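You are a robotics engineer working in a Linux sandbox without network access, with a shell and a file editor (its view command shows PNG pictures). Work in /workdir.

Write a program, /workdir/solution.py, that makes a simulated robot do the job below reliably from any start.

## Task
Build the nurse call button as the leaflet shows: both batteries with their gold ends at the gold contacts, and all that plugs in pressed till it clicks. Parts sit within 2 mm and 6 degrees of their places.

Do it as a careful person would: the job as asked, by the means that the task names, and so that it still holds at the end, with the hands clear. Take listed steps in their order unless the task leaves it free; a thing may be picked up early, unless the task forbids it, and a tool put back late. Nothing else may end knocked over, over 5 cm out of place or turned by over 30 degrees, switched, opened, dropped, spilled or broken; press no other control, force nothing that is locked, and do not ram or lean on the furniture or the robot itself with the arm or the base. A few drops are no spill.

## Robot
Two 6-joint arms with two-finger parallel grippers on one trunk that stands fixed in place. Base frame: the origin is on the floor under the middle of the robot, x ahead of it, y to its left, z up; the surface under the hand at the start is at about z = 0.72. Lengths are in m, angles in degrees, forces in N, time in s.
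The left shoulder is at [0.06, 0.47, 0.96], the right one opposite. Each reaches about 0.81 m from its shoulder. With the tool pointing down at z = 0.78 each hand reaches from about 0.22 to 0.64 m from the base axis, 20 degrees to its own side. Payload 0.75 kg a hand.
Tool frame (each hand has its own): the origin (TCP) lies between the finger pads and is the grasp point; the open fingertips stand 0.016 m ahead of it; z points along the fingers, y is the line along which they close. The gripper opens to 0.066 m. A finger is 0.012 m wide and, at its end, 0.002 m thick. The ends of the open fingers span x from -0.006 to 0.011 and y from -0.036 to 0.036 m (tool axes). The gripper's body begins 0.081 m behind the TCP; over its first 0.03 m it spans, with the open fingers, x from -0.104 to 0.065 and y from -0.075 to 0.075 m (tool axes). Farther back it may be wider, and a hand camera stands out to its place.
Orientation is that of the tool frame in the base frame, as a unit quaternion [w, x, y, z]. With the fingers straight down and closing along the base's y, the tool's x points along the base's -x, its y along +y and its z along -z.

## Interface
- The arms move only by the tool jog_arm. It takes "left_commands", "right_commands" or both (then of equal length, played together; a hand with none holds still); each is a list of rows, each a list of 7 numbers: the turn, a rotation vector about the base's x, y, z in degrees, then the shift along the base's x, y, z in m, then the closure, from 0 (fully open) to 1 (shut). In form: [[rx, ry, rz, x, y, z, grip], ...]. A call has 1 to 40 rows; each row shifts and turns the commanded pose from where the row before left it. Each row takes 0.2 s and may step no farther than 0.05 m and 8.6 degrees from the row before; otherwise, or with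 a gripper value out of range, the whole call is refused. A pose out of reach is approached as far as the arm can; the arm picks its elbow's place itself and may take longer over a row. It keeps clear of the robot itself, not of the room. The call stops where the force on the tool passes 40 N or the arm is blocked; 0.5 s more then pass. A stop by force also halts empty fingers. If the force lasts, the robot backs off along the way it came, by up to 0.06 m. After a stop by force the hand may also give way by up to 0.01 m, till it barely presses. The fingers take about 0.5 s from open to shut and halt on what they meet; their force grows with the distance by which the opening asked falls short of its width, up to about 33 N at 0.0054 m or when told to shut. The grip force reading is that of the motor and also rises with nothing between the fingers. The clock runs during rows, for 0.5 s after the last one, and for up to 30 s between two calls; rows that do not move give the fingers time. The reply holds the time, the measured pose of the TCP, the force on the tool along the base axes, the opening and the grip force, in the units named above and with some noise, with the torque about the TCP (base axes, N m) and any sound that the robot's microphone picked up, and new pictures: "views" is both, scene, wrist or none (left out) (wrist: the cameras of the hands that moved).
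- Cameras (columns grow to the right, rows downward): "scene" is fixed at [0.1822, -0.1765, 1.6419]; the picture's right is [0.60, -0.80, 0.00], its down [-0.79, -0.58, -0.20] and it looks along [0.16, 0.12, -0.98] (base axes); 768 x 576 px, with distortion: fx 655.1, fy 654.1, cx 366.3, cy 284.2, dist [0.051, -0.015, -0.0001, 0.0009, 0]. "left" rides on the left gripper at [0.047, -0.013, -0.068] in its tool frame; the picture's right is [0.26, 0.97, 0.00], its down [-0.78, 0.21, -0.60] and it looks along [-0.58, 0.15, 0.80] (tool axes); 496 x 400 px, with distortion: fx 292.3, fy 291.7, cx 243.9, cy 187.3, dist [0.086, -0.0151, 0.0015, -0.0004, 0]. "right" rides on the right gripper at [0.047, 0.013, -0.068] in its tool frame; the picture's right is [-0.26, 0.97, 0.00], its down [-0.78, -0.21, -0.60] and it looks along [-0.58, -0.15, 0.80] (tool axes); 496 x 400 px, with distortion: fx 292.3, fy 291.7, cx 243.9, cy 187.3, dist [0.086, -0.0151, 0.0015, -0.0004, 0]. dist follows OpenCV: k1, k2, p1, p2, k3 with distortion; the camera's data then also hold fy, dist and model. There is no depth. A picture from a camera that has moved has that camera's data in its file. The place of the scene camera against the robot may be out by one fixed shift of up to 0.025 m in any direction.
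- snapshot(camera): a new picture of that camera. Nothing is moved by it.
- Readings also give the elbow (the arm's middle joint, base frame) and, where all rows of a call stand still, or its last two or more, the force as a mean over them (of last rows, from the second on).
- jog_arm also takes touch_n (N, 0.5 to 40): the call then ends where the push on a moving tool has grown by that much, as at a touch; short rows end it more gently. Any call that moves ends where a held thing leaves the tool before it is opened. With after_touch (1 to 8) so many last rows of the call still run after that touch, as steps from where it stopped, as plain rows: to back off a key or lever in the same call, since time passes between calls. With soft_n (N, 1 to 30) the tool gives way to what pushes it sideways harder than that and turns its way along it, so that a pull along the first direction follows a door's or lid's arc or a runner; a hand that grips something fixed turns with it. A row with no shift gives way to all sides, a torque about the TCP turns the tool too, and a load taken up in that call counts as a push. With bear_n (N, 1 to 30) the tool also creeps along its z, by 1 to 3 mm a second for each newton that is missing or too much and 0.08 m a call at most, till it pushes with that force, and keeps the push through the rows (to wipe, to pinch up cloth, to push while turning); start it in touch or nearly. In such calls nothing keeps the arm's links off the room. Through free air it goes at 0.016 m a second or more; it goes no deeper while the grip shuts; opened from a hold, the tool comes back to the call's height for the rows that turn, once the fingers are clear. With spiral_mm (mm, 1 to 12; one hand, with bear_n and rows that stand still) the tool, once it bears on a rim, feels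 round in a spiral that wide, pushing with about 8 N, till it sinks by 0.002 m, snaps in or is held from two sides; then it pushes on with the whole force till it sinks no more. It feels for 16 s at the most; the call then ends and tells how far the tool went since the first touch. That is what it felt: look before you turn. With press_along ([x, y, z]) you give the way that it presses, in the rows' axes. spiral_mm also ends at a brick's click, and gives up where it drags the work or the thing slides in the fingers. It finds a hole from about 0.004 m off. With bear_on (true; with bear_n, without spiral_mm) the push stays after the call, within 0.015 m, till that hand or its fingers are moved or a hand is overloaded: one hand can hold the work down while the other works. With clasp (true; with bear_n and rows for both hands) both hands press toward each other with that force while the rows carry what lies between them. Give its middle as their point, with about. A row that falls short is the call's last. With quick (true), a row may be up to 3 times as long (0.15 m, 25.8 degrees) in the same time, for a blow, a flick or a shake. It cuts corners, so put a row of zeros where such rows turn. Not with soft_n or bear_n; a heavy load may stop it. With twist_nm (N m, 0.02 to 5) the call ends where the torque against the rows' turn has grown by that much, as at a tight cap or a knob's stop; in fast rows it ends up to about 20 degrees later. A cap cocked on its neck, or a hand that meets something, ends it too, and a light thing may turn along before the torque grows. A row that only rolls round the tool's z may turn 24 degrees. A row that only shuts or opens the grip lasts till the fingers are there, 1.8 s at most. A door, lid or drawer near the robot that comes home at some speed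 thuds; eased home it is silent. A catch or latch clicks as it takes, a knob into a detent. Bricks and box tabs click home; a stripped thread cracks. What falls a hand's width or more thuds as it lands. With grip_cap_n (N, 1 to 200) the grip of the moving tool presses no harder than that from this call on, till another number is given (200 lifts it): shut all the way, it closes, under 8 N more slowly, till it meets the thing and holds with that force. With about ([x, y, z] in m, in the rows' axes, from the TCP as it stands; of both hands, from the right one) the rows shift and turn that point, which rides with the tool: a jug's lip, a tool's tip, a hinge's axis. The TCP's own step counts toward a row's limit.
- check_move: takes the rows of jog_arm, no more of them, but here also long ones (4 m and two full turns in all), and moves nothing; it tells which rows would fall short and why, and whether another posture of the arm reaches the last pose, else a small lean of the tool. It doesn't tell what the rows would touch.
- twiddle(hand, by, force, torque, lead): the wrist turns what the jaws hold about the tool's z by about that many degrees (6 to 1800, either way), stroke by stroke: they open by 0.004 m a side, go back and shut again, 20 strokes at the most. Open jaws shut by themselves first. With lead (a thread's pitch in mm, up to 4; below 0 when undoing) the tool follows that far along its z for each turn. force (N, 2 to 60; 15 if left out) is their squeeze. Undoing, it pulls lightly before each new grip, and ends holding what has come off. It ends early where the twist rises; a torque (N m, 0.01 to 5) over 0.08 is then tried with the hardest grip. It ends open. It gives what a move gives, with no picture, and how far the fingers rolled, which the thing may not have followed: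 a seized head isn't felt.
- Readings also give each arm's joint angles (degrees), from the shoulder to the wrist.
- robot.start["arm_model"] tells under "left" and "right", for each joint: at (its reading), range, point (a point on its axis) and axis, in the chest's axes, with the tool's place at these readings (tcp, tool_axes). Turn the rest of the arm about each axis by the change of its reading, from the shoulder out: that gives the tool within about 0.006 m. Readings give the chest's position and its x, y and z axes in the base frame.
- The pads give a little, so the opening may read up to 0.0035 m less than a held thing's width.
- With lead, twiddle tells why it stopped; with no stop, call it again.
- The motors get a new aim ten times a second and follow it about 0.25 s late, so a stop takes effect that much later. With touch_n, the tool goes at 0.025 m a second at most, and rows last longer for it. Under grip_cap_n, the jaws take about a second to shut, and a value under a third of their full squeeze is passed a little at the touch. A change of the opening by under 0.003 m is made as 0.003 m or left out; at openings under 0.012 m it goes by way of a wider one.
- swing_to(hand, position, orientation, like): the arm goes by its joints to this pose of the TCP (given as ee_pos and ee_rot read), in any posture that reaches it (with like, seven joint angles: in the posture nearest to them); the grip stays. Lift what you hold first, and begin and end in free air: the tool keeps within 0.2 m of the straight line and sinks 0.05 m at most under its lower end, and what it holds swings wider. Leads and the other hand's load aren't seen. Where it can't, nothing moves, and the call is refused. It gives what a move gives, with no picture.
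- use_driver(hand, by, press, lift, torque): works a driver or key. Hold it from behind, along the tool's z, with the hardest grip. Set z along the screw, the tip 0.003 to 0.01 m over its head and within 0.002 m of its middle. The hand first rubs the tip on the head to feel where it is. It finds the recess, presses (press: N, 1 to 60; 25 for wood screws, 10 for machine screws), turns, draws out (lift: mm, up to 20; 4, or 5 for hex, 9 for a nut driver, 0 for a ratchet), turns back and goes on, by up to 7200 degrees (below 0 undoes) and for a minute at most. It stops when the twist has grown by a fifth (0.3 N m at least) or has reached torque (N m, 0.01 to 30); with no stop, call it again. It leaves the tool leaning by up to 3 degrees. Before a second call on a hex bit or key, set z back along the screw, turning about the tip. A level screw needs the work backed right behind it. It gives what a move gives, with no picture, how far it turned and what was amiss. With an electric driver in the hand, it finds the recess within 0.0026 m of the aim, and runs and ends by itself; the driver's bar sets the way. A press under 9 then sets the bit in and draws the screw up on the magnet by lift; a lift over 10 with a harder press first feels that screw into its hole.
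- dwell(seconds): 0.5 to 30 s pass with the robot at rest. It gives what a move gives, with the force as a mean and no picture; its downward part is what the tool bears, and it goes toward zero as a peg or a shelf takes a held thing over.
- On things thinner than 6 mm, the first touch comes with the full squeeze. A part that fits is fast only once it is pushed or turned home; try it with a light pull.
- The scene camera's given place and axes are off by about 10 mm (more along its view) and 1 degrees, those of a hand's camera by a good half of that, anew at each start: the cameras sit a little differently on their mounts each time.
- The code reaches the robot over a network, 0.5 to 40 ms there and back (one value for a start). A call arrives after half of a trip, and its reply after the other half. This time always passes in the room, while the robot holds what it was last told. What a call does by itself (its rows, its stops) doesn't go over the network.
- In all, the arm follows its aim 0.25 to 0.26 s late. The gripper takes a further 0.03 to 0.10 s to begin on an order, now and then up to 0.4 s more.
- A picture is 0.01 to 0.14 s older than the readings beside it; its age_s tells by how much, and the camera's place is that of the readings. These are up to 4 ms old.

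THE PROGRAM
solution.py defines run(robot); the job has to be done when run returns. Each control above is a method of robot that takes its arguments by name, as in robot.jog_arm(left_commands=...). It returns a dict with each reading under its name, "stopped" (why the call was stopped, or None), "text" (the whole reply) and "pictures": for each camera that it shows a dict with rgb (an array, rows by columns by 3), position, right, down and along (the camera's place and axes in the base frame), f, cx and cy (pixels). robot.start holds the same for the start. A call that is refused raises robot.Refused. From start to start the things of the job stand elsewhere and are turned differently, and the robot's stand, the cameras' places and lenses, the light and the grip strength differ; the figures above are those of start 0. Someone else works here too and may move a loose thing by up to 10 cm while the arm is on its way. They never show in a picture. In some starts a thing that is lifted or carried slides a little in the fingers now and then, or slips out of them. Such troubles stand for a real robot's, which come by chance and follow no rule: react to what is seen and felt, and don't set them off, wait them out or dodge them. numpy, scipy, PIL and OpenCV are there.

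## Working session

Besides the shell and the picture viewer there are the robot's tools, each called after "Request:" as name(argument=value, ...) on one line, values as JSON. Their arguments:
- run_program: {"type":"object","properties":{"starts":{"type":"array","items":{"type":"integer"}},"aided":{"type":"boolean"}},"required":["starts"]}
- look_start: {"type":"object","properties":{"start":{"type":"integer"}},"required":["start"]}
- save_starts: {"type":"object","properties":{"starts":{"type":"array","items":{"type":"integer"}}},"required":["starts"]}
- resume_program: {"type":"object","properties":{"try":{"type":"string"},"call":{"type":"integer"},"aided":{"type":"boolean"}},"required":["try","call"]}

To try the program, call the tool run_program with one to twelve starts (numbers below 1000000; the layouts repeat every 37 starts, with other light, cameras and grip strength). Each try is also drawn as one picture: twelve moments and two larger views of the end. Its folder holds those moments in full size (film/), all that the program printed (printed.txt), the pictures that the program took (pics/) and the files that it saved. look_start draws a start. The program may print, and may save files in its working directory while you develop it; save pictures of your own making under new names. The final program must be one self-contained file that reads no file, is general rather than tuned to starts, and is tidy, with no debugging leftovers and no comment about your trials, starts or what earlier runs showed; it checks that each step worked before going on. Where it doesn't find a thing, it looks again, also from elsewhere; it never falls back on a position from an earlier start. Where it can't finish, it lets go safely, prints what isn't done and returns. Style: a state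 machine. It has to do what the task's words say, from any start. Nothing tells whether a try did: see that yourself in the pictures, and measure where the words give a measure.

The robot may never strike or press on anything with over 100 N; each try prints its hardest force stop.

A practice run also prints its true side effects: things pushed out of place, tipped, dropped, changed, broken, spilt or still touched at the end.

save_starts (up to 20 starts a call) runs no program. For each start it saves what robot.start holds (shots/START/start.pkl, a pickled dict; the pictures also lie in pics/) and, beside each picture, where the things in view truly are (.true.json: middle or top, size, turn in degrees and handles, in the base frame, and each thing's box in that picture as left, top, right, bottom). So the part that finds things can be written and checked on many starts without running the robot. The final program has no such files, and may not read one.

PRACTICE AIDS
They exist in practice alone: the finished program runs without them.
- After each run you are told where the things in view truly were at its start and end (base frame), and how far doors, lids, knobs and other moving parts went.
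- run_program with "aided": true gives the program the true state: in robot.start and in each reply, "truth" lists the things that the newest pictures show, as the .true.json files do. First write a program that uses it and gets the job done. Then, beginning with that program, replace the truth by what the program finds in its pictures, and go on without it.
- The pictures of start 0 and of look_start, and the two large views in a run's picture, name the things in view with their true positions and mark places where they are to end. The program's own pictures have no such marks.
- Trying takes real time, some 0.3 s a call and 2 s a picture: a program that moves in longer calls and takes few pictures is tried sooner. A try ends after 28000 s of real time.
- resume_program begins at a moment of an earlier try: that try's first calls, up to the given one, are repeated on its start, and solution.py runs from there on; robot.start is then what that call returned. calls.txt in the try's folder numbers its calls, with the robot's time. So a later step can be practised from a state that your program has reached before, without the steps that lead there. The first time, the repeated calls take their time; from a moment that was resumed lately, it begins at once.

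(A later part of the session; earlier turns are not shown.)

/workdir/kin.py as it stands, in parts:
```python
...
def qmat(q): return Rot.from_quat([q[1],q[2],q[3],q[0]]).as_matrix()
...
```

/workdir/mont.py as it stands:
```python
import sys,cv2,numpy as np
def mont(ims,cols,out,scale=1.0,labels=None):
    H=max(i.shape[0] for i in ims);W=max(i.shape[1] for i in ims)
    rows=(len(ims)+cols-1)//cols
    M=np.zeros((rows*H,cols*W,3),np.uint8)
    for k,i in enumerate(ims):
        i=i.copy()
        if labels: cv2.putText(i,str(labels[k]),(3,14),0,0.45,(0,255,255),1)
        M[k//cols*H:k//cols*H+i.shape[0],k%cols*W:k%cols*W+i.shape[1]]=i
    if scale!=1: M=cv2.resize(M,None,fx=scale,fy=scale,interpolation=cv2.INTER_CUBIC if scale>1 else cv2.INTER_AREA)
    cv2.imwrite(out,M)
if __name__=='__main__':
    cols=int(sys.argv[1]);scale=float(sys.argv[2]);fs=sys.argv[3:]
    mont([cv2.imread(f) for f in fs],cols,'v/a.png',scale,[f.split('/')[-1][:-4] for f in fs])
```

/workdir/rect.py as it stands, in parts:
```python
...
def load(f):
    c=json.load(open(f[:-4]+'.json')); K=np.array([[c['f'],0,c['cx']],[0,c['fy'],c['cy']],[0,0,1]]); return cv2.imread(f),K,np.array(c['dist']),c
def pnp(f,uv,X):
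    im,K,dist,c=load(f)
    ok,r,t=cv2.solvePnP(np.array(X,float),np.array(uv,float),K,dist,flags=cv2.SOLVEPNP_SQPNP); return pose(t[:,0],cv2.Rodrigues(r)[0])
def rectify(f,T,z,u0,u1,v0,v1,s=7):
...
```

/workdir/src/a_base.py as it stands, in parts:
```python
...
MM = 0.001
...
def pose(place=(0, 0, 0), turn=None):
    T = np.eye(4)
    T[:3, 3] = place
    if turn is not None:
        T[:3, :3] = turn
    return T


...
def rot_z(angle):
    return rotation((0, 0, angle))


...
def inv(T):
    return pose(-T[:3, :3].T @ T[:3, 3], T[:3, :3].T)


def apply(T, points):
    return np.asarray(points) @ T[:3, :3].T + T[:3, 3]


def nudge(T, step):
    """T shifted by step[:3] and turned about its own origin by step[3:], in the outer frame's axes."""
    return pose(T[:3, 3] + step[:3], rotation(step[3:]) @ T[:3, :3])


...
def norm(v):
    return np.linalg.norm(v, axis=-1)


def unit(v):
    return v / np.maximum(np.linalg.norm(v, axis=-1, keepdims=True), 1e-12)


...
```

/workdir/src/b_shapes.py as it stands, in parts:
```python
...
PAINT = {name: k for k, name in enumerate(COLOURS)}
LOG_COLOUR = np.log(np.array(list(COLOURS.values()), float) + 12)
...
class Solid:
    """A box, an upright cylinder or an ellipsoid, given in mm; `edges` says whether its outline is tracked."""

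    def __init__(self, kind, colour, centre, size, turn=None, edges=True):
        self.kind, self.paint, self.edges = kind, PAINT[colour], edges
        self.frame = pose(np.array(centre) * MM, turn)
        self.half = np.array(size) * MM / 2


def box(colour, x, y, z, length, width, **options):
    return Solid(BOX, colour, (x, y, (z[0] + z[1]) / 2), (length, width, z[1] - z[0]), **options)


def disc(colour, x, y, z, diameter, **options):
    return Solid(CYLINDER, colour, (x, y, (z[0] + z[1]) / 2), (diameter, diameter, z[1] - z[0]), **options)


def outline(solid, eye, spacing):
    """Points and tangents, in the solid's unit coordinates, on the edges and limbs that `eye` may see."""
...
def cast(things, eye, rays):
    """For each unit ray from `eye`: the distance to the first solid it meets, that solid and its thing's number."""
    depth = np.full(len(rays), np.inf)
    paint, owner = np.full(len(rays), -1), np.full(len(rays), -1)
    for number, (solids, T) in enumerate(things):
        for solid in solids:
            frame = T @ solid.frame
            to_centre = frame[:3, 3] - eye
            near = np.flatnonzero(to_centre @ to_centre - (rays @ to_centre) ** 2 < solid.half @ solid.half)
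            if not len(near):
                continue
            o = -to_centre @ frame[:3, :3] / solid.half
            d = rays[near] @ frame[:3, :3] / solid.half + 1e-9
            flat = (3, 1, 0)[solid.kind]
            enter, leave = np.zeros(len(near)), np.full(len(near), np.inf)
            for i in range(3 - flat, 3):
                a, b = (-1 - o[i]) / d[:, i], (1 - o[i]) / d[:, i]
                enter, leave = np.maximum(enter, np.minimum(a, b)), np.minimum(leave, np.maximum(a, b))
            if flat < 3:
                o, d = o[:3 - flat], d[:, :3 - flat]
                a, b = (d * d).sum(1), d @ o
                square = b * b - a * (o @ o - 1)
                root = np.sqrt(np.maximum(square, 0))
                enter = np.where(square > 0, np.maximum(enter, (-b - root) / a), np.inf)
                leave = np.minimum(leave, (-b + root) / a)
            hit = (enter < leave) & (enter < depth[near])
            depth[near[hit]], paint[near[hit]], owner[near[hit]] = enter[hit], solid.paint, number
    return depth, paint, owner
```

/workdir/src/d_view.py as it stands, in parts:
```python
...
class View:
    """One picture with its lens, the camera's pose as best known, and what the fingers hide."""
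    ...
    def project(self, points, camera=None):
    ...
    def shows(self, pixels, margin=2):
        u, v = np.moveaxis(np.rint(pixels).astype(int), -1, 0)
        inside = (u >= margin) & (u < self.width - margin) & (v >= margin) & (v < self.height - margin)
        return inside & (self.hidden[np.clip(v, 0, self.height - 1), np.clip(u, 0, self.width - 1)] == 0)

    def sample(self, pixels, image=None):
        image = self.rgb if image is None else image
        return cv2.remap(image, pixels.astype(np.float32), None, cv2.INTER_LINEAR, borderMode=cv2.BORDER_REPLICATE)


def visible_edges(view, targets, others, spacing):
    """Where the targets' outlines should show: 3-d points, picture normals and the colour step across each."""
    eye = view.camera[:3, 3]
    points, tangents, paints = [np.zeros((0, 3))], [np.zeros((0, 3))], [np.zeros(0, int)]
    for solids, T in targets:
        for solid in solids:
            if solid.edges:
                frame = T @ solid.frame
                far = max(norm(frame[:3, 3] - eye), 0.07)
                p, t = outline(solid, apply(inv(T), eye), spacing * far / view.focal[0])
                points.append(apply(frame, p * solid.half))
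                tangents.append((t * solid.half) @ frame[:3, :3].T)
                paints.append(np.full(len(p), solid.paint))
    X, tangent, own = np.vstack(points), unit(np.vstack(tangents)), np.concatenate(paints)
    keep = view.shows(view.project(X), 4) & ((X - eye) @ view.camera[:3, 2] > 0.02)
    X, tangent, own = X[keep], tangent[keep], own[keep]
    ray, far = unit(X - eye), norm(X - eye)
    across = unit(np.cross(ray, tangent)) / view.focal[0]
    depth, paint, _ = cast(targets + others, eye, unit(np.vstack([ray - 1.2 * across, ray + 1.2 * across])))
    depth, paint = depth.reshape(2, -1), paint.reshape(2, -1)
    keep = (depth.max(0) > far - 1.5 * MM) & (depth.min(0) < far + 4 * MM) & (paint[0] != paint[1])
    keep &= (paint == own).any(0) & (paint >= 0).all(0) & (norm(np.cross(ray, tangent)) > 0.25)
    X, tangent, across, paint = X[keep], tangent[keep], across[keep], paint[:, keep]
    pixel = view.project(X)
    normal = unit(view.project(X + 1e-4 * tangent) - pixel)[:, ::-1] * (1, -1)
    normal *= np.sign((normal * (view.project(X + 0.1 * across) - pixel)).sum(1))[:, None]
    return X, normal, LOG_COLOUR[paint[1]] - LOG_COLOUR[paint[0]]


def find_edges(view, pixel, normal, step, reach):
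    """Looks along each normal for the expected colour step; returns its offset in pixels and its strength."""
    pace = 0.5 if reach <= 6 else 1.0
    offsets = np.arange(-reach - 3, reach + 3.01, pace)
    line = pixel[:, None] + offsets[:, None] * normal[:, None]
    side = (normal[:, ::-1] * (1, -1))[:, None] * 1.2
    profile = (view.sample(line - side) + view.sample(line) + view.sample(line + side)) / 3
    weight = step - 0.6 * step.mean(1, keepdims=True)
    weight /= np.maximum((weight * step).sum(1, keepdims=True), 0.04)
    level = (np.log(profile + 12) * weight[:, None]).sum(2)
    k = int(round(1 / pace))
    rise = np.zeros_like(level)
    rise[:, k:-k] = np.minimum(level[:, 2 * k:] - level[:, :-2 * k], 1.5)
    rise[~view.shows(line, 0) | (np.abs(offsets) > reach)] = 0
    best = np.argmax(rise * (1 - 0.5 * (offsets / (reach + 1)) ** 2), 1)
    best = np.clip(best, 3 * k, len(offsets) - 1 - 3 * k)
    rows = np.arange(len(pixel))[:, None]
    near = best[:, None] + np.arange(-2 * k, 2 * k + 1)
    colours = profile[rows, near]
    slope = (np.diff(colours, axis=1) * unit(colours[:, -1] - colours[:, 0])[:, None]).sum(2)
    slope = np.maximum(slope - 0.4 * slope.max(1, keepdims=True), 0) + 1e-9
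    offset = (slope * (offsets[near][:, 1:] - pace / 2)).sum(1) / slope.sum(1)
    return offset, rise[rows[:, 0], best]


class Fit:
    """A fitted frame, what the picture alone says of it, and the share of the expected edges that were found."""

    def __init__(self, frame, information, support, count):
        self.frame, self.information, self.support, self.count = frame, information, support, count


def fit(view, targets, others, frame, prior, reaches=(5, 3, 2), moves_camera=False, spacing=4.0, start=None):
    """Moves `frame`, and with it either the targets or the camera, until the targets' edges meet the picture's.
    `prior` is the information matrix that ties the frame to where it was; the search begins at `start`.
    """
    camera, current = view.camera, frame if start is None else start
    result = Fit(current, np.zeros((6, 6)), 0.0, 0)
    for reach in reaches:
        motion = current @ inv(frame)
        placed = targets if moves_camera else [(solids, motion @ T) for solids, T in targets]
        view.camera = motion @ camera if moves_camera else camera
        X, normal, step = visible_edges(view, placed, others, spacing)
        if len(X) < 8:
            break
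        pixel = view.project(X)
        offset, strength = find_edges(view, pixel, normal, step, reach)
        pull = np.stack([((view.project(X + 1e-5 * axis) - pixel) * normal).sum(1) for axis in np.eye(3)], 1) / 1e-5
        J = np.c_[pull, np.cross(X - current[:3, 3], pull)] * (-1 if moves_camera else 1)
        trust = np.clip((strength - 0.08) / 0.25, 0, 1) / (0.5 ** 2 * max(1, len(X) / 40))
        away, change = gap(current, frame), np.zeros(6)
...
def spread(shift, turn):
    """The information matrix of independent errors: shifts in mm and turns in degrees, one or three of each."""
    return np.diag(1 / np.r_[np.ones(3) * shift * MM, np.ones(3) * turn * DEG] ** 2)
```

View /workdir/v/a.png

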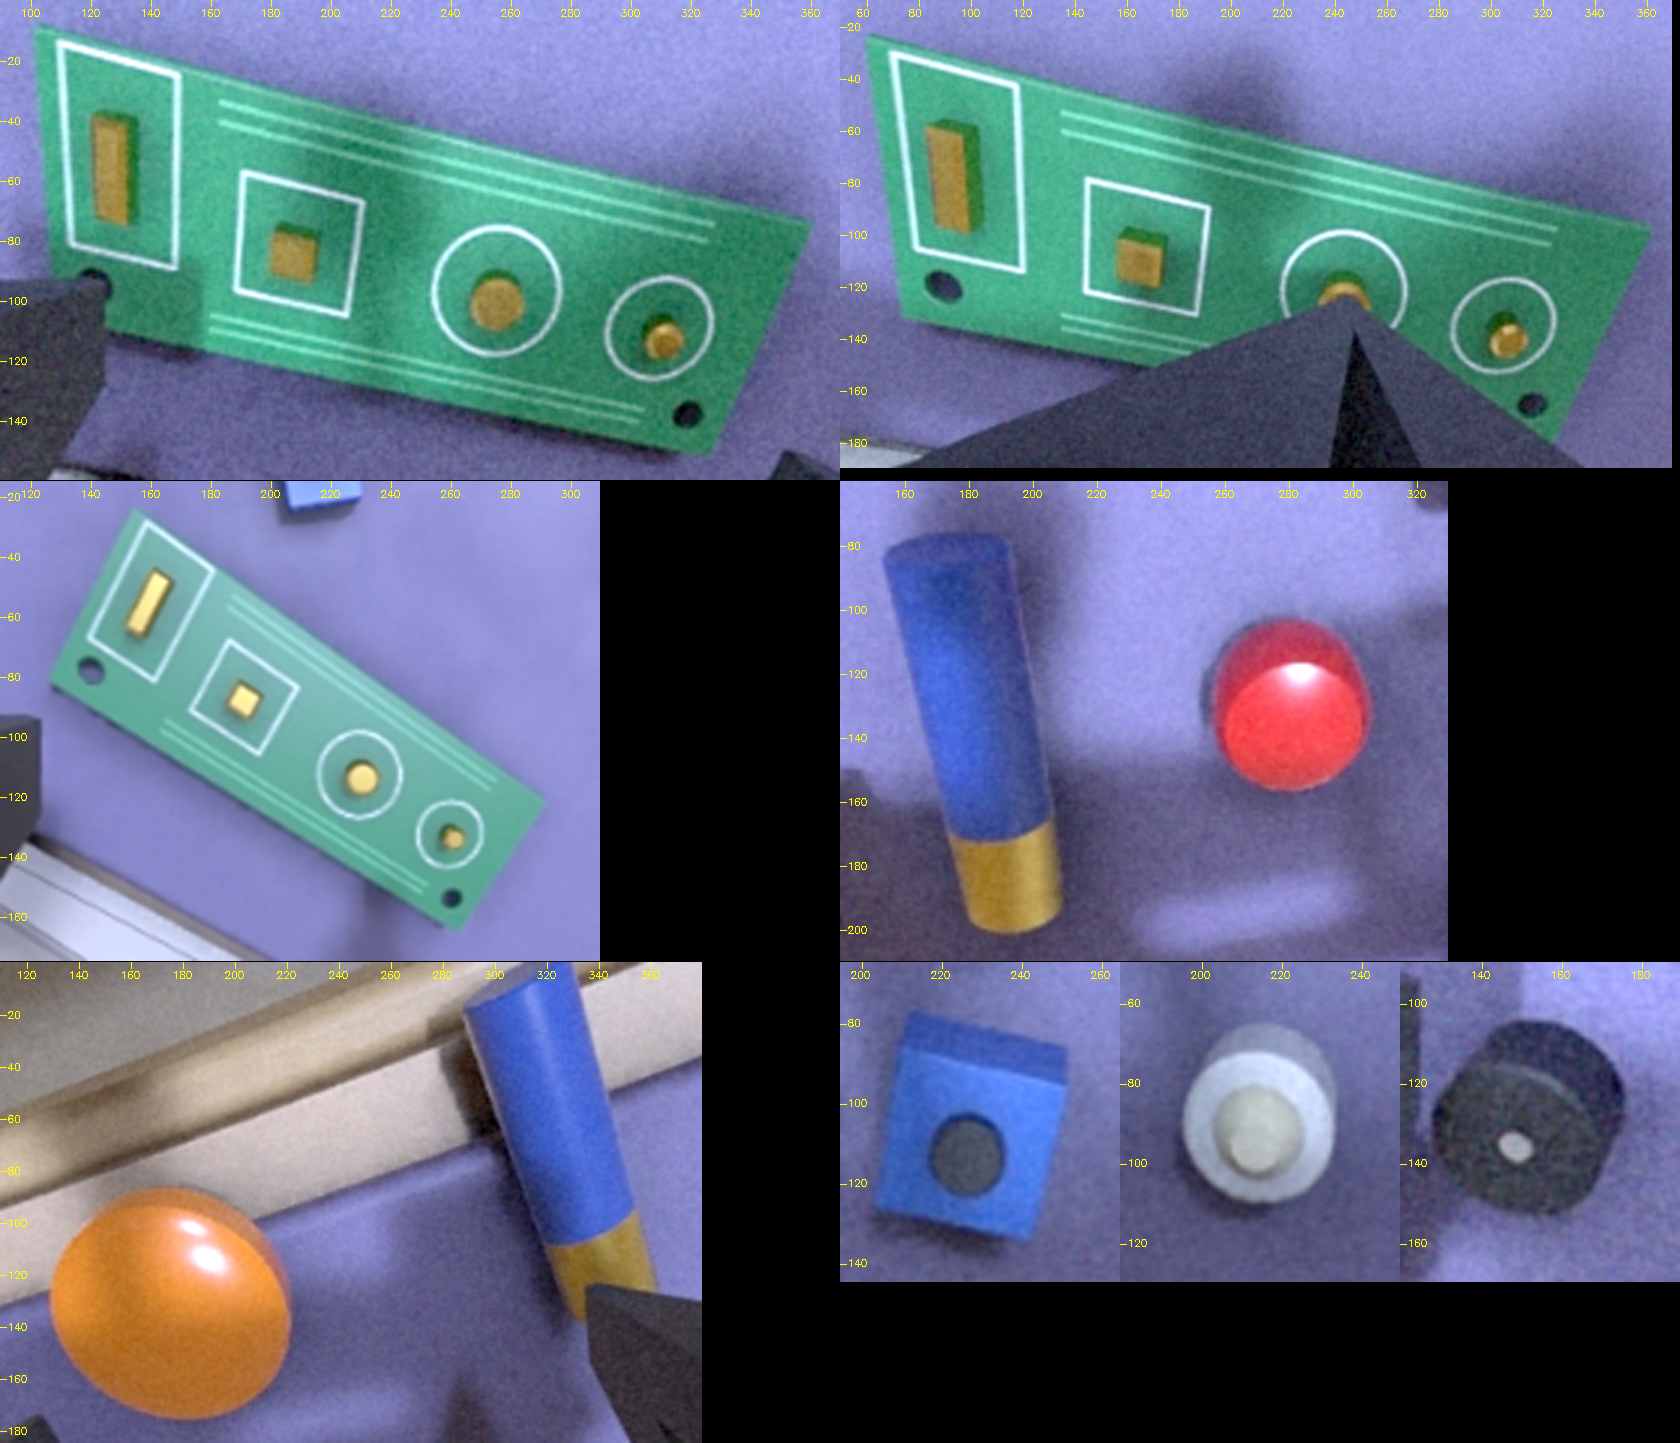

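```bash
cd /workdir; python3 - <<'EOF'
exec(open('rect.py').read())
C=np.array([[50,-18,0],[-50,-18,0],[-50,18,0],[50,18,0]])*MM
f='runs/003_start0/pics/008_left.png'
T=pnp(f,[(60,22.5),(362,97.5),(324,181.5),(74,131.5)],C)
print(inv(T)[:3,3])
f2='runs/005_start24/pics/094_left.png'
T2=pnp(f2,[(154.5,24),(291.5,121.5),(262,164.5),(126,81.5)],C)
print(inv(T2)[:3,3])
cv2.imwrite('v/a.png',np.vstack([rectify(f,T,0,-55,55,-22,22,11),rectify(f2,T2,0,-55,55,-22,22,11)]))
EOF
```

```text
[-0.00332717 -0.03978121  0.10518912]
[ 0.02145202 -0.01186738  0.19538584]
```

View /workdir/v/a.png

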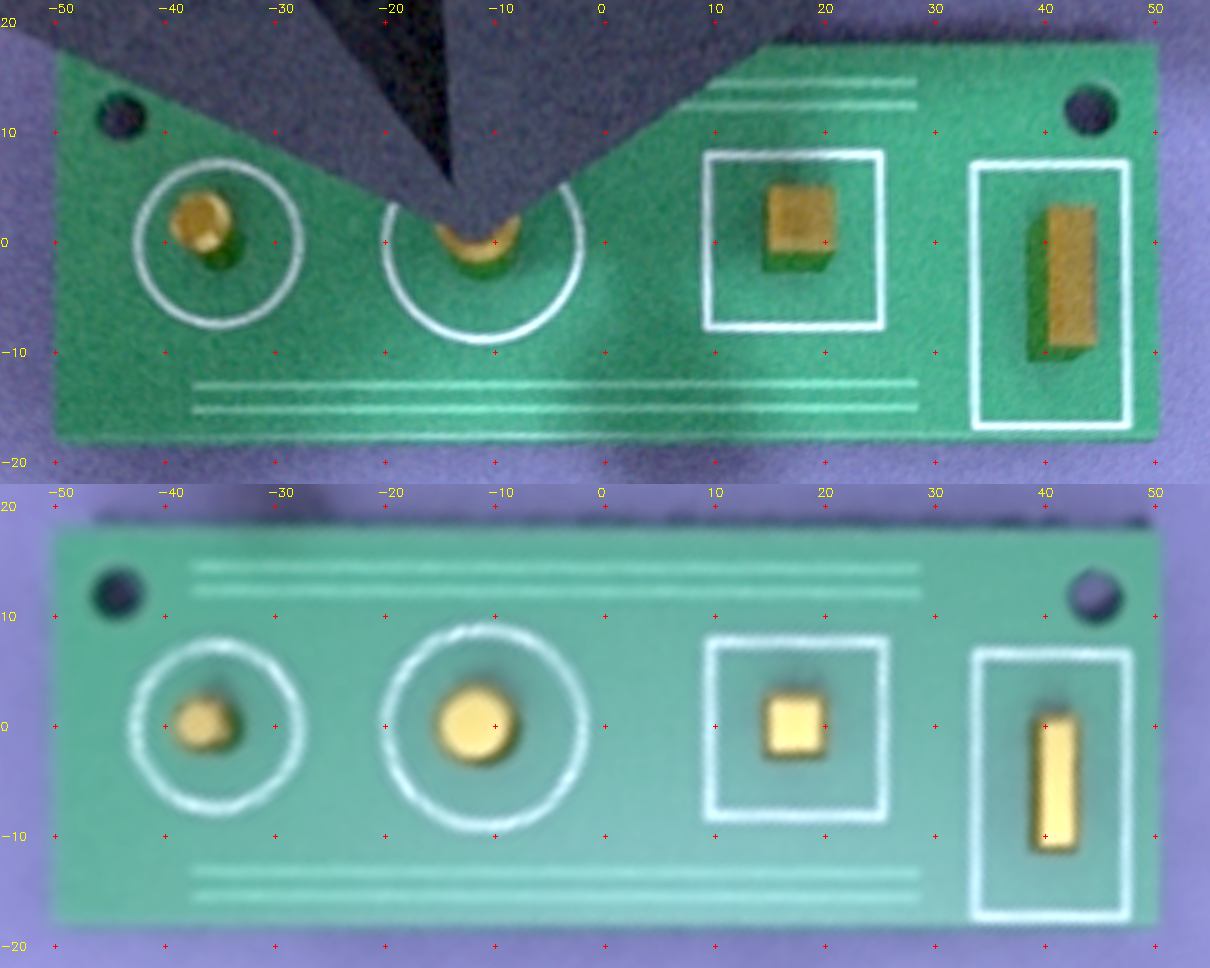

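```bash
cd /workdir; python3 - <<'EOF'
s=open('src/b_shapes.py').read()
s=s.replace('''    """A box, an upright cylinder or an ellipsoid, given in mm; `edges` says whether its outline is tracked."""

    def __init__(self, kind, colour, centre, size, turn=None, edges=True):
        self.kind, self.paint, self.edges = kind, PAINT[colour], edges
''','''    """A box, an upright cylinder or an ellipsoid, given in mm.

    `edges` says whether its outline is tracked; a `drawn` one is only a thin printed line along that outline.
    """

    def __init__(self, kind, colour, centre, size, turn=None, edges=True, drawn=False):
        self.kind, self.paint, self.edges, self.drawn = kind, PAINT[colour], edges, drawn
''')
s=s.replace("            if not len(near):","            if solid.drawn or not len(near):")
open('src/b_shapes.py','w').write(s)
s=open('src/d_view.py').read()
s=s.replace("points, tangents, paints = [np.zeros((0, 3))], [np.zeros((0, 3))], [np.zeros(0, int)]","points, tangents, kinds = [np.zeros((0, 3))], [np.zeros((0, 3))], [np.zeros((0, 2), int)]")
s=s.replace("paints.append(np.full(len(p), solid.paint))","kinds.append(np.tile((solid.paint, solid.drawn), (len(p), 1)))")
a=s.index("    X, tangent, own = np.vstack"); b=s.index("class Fit:")
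s=s[:a]+'''    X, tangent, kind = np.vstack(points), unit(np.vstack(tangents)), np.vstack(kinds)
    keep = view.shows(view.project(X), 4) & ((X - eye) @ view.camera[:3, 2] > 0.02)
    X, tangent, own, drawn = X[keep], tangent[keep], kind[keep, 0], kind[keep, 1] > 0
    ray, far = unit(X - eye), norm(X - eye)
    across = unit(np.cross(ray, tangent)) / view.focal[0] * np.where(drawn, 2, 1.2)[:, None]
    depth, paint, _ = cast(targets + others, eye, unit(np.vstack([ray - across, ray + across])))
    depth, paint = depth.reshape(2, -1), paint.reshape(2, -1)
    keep = (depth.max(0) > far - 1.5 * MM) & (depth.min(0) < far + 4 * MM) & (paint >= 0).all(0)
    keep &= np.where(drawn, paint[0] == paint[1], (paint[0] != paint[1]) & (paint == own).any(0))
    keep &= norm(np.cross(ray, tangent)) > 0.25
    step = LOG_COLOUR[np.where(drawn, own, paint[1])] - LOG_COLOUR[paint[0]]
    X, tangent, across = X[keep], tangent[keep], across[keep]
    pixel = view.project(X)
    normal = unit(view.project(X + 1e-4 * tangent) - pixel)[:, ::-1] * (1, -1)
    normal *= np.sign((normal * (view.project(X + 0.1 * across) - pixel)).sum(1))[:, None]
    return X, normal, step[keep], drawn[keep]


def find_edges(view, pixel, normal, step, drawn, reach):
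    """Looks along each normal for the expected colour step or line; returns its offset in pixels and strength."""
    k = 2 if reach <= 6 else 1
    offsets = np.arange(-reach - 3, reach + 3.01, 1 / k)
    line = pixel[:, None] + offsets[:, None] * normal[:, None]
    side = (normal[:, ::-1] * (1, -1))[:, None] * 1.2
    profile = (view.sample(line - side) + view.sample(line) + view.sample(line + side)) / 3
    weight = step - 0.6 * step.mean(1, keepdims=True)
    weight /= np.maximum((weight * step).sum(1, keepdims=True), 0.04)
    level = (np.log(profile + 12) * weight[:, None]).sum(2)
    ridge = level - np.maximum(np.roll(level, 2 * k, 1), np.roll(level, -2 * k, 1))
    rise = np.minimum(np.where(drawn[:, None], ridge, np.roll(level, -k, 1) - np.roll(level, k, 1)), 1.5)
    rise[~view.shows(line, 0) | (np.abs(offsets) > reach)] = 0
    best = np.argmax(rise * (1 - 0.5 * (offsets / (reach + 1)) ** 2), 1)
    best = np.clip(best, 3 * k, len(offsets) - 1 - 3 * k)
    rows = np.arange(len(pixel))
    near = best[:, None] + np.arange(-2 * k, 2 * k + 1)
    colours = profile[rows[:, None], near]
    slope = (np.diff(colours, axis=1) * unit(colours[:, -1] - colours[:, 0])[:, None]).sum(2)
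    bright = (colours[:, 1:] + colours[:, :-1]).sum(2)
    peak = np.where(drawn[:, None], bright - bright.min(1, keepdims=True), slope)
    peak = np.maximum(peak - 0.4 * peak.max(1, keepdims=True), 0) + 1e-9
    return (peak * (offsets[near][:, 1:] - 0.5 / k)).sum(1) / peak.sum(1), rise[rows, best]


'''+s[b:]
s=s.replace("X, normal, step = visible_edges","X, normal, step, drawn = visible_edges").replace("find_edges(view, pixel, normal, step, reach)\n        pull","find_edges(view, pixel, normal, step, drawn, reach)\n        pull")
open('src/d_view.py','w').write(s)
EOF
cat > src/c_models.py <<'EOF'


# ---------------------------------------------------------------- the things of the job
# The unit's frame lies on the work board under the middle of the back: x runs toward the batteries, y toward the
# leaflet, z up. Each part's frame lies under the middle of its foot. Sizes are in mm.

PLATE = 2.6
MAT_THICKNESS = 9.0
BENCH = [box("purple", 0, -50, (-MAT_THICKNESS, 0), 580, 270),
         box("table", 0, 0, (-40, -MAT_THICKNESS), 3000, 3000, edges=False)]


def back_solids():
    top = PLATE
    solids = [box("white", 0, 0, (top - 0.3, top), 170, 58)]
    for y in (-12, 12):
        solids += [disc("white", x, y, (top, top + 6), 8, edges=False) for x in (-73, 15)]
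        solids.append(box("white", -29, y, (top, top + 6), 8, 8, edges=False))
    solids += [disc("white", x, 12, (top, top + 13), 3.6, edges=False) for x in (-73, 15)]
    solids += [box("white", x, y, (top, top + 6), 8, 3, edges=False) for x in (-78, 78) for y in (-24, 24)]
    for y in (-12.3, 12.3):
        solids.append(box("black", 53, y, (top, top + 6), 40, 10))
        solids += [box("white", x, y, (top + 6, top + 6.1), length, width) for x, length, width in
                   ((46.5, 6, 1.6), (59, 6, 1.6), (59, 1.6, 6))]
        for side in (-1, 1):
            solids += [box("black", 53 + x, y + side * 8.7, (top, top + 16), 6, 2.6) for x in (-15, 15)]
        solids.append(box("gold", 80, y, (top, top + 17), 2.4, 12))
        solids.append(box("grey", 26, y, (top, top + 17), 2.4, 12, edges=False))
    return solids


def board_solids():
    top = 2.0
    solids = [box("green", 0, 0, (0, top), 100, 36)]
    solids += [disc("hole", x, 12, (top, top + 0.05), 4.6) for x in (-44, 44)]
    solids += [disc("gold", -35, 0, (top, top + 6), 5, edges=False), disc("gold", -11, 0, (top, top + 6), 7, edges=False),
               box("gold", 17, 0, (top, top + 6), 6, 6, edges=False), box("gold", 40.5, -5, (top, top + 6), 4, 12, edges=False)]
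    ink = (top, top + 0.01)
    solids += [disc("white", -35, 0, ink, 15, drawn=True), disc("white", -11, 0, ink, 18, drawn=True),
               box("white", 17, 0, ink, 16, 16, drawn=True), box("white", 40.5, -5, ink, 14, 24, drawn=True)]
    return solids


BACK, BOARD = back_solids(), board_solids()
EOF
cat > dev.py <<'EOF'
import glob,json,pickle,sys,time,os
for f in sorted(glob.glob('/workdir/src/[a-y]_*.py')): exec(compile(open(f).read(),f,'exec'))
from mont import mont
import kin
np.set_printoptions(precision=2,suppress=True,linewidth=170)
def draw(view,targets,others,s=1,box_=None,allpts=False):
    im=view.rgb[...,::-1]; im=(255*(im/max(np.percentile(im,99.7),1)).clip(0,1)**.7).astype(np.uint8)
    x0,y0,x1,y1=box_ or (0,0,view.width,view.height)
    im=cv2.resize(im[y0:y1,x0:x1],None,fx=s,fy=s,interpolation=cv2.INTER_CUBIC)
    def put(p,c):
        for q in p:
            q=(q-(x0,y0)+.5)*s-.5; cv2.circle(im,(int(q[0]*16),int(q[1]*16)),12 if s>1.5 else 8,c,-1,cv2.LINE_AA,4)
    if allpts:
        for solids,T in targets:
            for so in solids:
                p,_=outline(so,apply(inv(T),view.camera[:3,3]),allpts*MM); put(view.project(apply(T@so.frame,p*so.half)),(0,255,255))
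        return im
    X,n,st,dr=visible_edges(view,targets,others,4)
    if len(X):
        p=view.project(X); o,g=find_edges(view,p,n,st,dr,2); ok=(abs(o)<1.2)&(g>.15)
        put(p[ok],(0,255,0)); put(p[~ok],(0,0,255))
    return im
EOF
cat > cal1.py <<'EOF'
exec(open('dev.py').read())
out=[];ims=[]
rng=np.random.default_rng(0)
for d in sorted(glob.glob('runs/005*')):
    log=pickle.load(open(d+'/log.pkl','rb'))
    T={t['name']:t for t in log[0][2]['truth']}; b=T['call unit back']
    U=pose((*b['centre'][:2],0.729),rot_z(b['yaw']*DEG)); P=U@pose((-.185,.035,.008))
    things=[(BACK,U),(BOARD,P)]; bench=[(BENCH,U)]
    last={}
    for kind,a,r in log[1:]:
        h=a[0]
        if h not in r['pictures']: continue
        v=View(r['pictures'][h]); v.hidden=cv2.dilate(cv2.morphologyEx((cv2.blur(v.rgb.max(2),(5,5))<45).astype(np.uint8),cv2.MORPH_OPEN,np.ones((25,25))),np.ones((5,5)))
        tcp=pose(r[h+'_ee_pos'],kin.qmat(r[h+'_ee_rot']))
        best=None
        for k in range(14):
            s=nudge(tcp,last[h]+(k>0)*rng.normal(size=6)*[.003,.003,.003,.01,.01,.01]) if h in last and k<8 else nudge(tcp,rng.normal(size=6)*[.006,.006,.006,.03,.03,.03])
            f=fit(v,things+bench,[],tcp,spread(15,5),(24,24,14,8,4,2),True,6,s)
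            if best is None or f.support*f.count>best.support*best.count: best=f
            if best.support>.7 and best.count>60: break
        v.camera=best.frame@inv(tcp)@v.read
        f=fit(v,things,bench,best.frame,spread(15,5),(3,2,2),True,3); v.camera=f.frame@inv(tcp)@v.read
        g=gap(f.frame,tcp)
        if f.support>.6: last[h]=g
        out.append(dict(run=d,h=h,r=r,frame=f.frame,info=f.information,support=f.support,U=U,P=P,camera=v.camera,tcp=tcp))
        if d.endswith('24'): print(h,k,'%.2f'%f.support,f.count,g[:3]*1e3,g[3:]/DEG); ims.append(draw(v,things,bench))
pickle.dump(out,open('cal1.pkl','wb')); mont(ims[:4]+ims[-4:],4,'v/a.png')
print(np.array([o['support'] for o in out]))
EOF
time python3 cal1.py
```

```text
right 1 0.82 196 [ -0.4    0.88 -10.64] [ 1.06 -2.55  3.82]
right 0 0.67 258 [ -2.25   0.92 -10.52] [ 0.8  -1.78  3.78]
right 0 0.89 289 [  0.64  -0.08 -12.08] [ 1.15 -1.3   3.98]
right 0 0.77 316 [-2.44 -1.36 -8.74] [1.25 0.85 4.16]
right 0 0.94 290 [  0.6    0.2  -10.99] [ 1.41 -0.68  4.16]
right 0 0.77 426 [  1.19   0.7  -10.26] [ 1.03 -1.99  3.8 ]
right 0 0.73 315 [-2.25 -2.45 -9.89] [2.09 0.41 4.32]
right 0 0.84 296 [  2.24   2.48 -10.01] [ 0.66 -1.45  4.11]
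right 0 0.90 525 [ -1.71   0.   -11.14] [ 1.94 -1.58  3.8 ]
right 0 0.89 371 [ -3.02  -0.44 -10.03] [ 1.87 -0.39  3.8 ]
right 0 0.85 304 [  2.26   0.76 -10.68] [ 1.49 -2.21  3.8 ]
right 0 0.83 375 [-3.07  3.56 -7.94] [ 1.73 -1.37  3.53]
right 0 0.81 399 [-5.37  0.73 -9.03] [ 3.04 -1.67  3.43]
right 0 0.85 386 [-4.8   3.27 -7.43] [ 2.2  -2.31  3.46]
left 0 0.99 274 [ 6.21  0.71 -2.42] [ 5.13 -1.6  -0.84]
left 0 0.97 352 [ 4.54  3.76 -4.03] [ 3.17 -1.66 -1.95]
left 0 0.99 297 [-0.63  4.35 -4.36] [ 4.81 -2.25 -1.37]
left 0 0.99 258 [ 8.07  4.73 -1.3 ] [ 3.55 -0.91 -0.85]
left 0 0.97 305 [1.86 6.35 0.04] [ 2.89 -2.75 -1.85]
left 0 0.99 266 [-1.03  5.63 -2.67] [ 3.09 -2.56 -1.74]
left 0 1.00 270 [-0.6   5.69 -1.59] [ 3.34 -1.32 -1.47]
left 0 0.97 291 [6.14 4.54 0.22] [ 3.73 -2.24 -0.96]
left 0 0.98 304 [ 0.07  5.73 -3.03] [ 2.99 -2.61 -2.1 ]
left 0 0.97 254 [ 3.17  6.74 -3.66] [ 3.87  0.29 -1.26]
left 0 1.00 334 [ 7.5  -0.73  0.2 ] [ 5.07 -1.89 -0.65]
left 0 0.95 248 [-1.65  4.25  0.89] [ 3.07 -1.77 -0.56]
left 0 0.98 380 [ 5.28  1.28 -1.32] [ 4.26 -3.36 -1.15]
left 0 0.85 443 [ 2.71 -0.78 -2.53] [ 3.44 -2.17 -1.86]
[0.84 0.88 0.85 0.8  0.9  0.77 0.78 0.84 0.87 0.88 0.82 0.85 0.85 0.82 0.96 0.99 0.98 0.99 0.98 0.83 0.94 0.97 0.93 0.89 0.93 0.93 0.94 0.96 0.77 0.74 0.95 0.78 0.82
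 0.87 0.92 0.88 0.8  0.85 0.82 0.86 0.71 0.87 0.99 0.86 0.98 0.97 0.91 0.82 0.98 0.95 0.97 0.93 0.98 0.97 0.96 0.9  0.82 0.67 0.89 0.77 0.94 0.77 0.73 0.84 0.9  0.89
 0.85 0.83 0.81 0.85 0.99 0.97 0.99 0.99 0.97 0.99 1.   0.97 0.98 0.97 1.   0.95 0.98 0.85 0.86 0.8  0.87 0.79 0.88 0.75 0.77 0.8  0.88 0.85 0.86 0.83 0.9  0.8  0.97
 0.99 1.   0.99 0.98 0.8  0.98 0.84 0.97 0.9  0.97 0.98 0.93 0.98]
real	0m12.394s
user	0m12.298s
sys	0m0.203s
```

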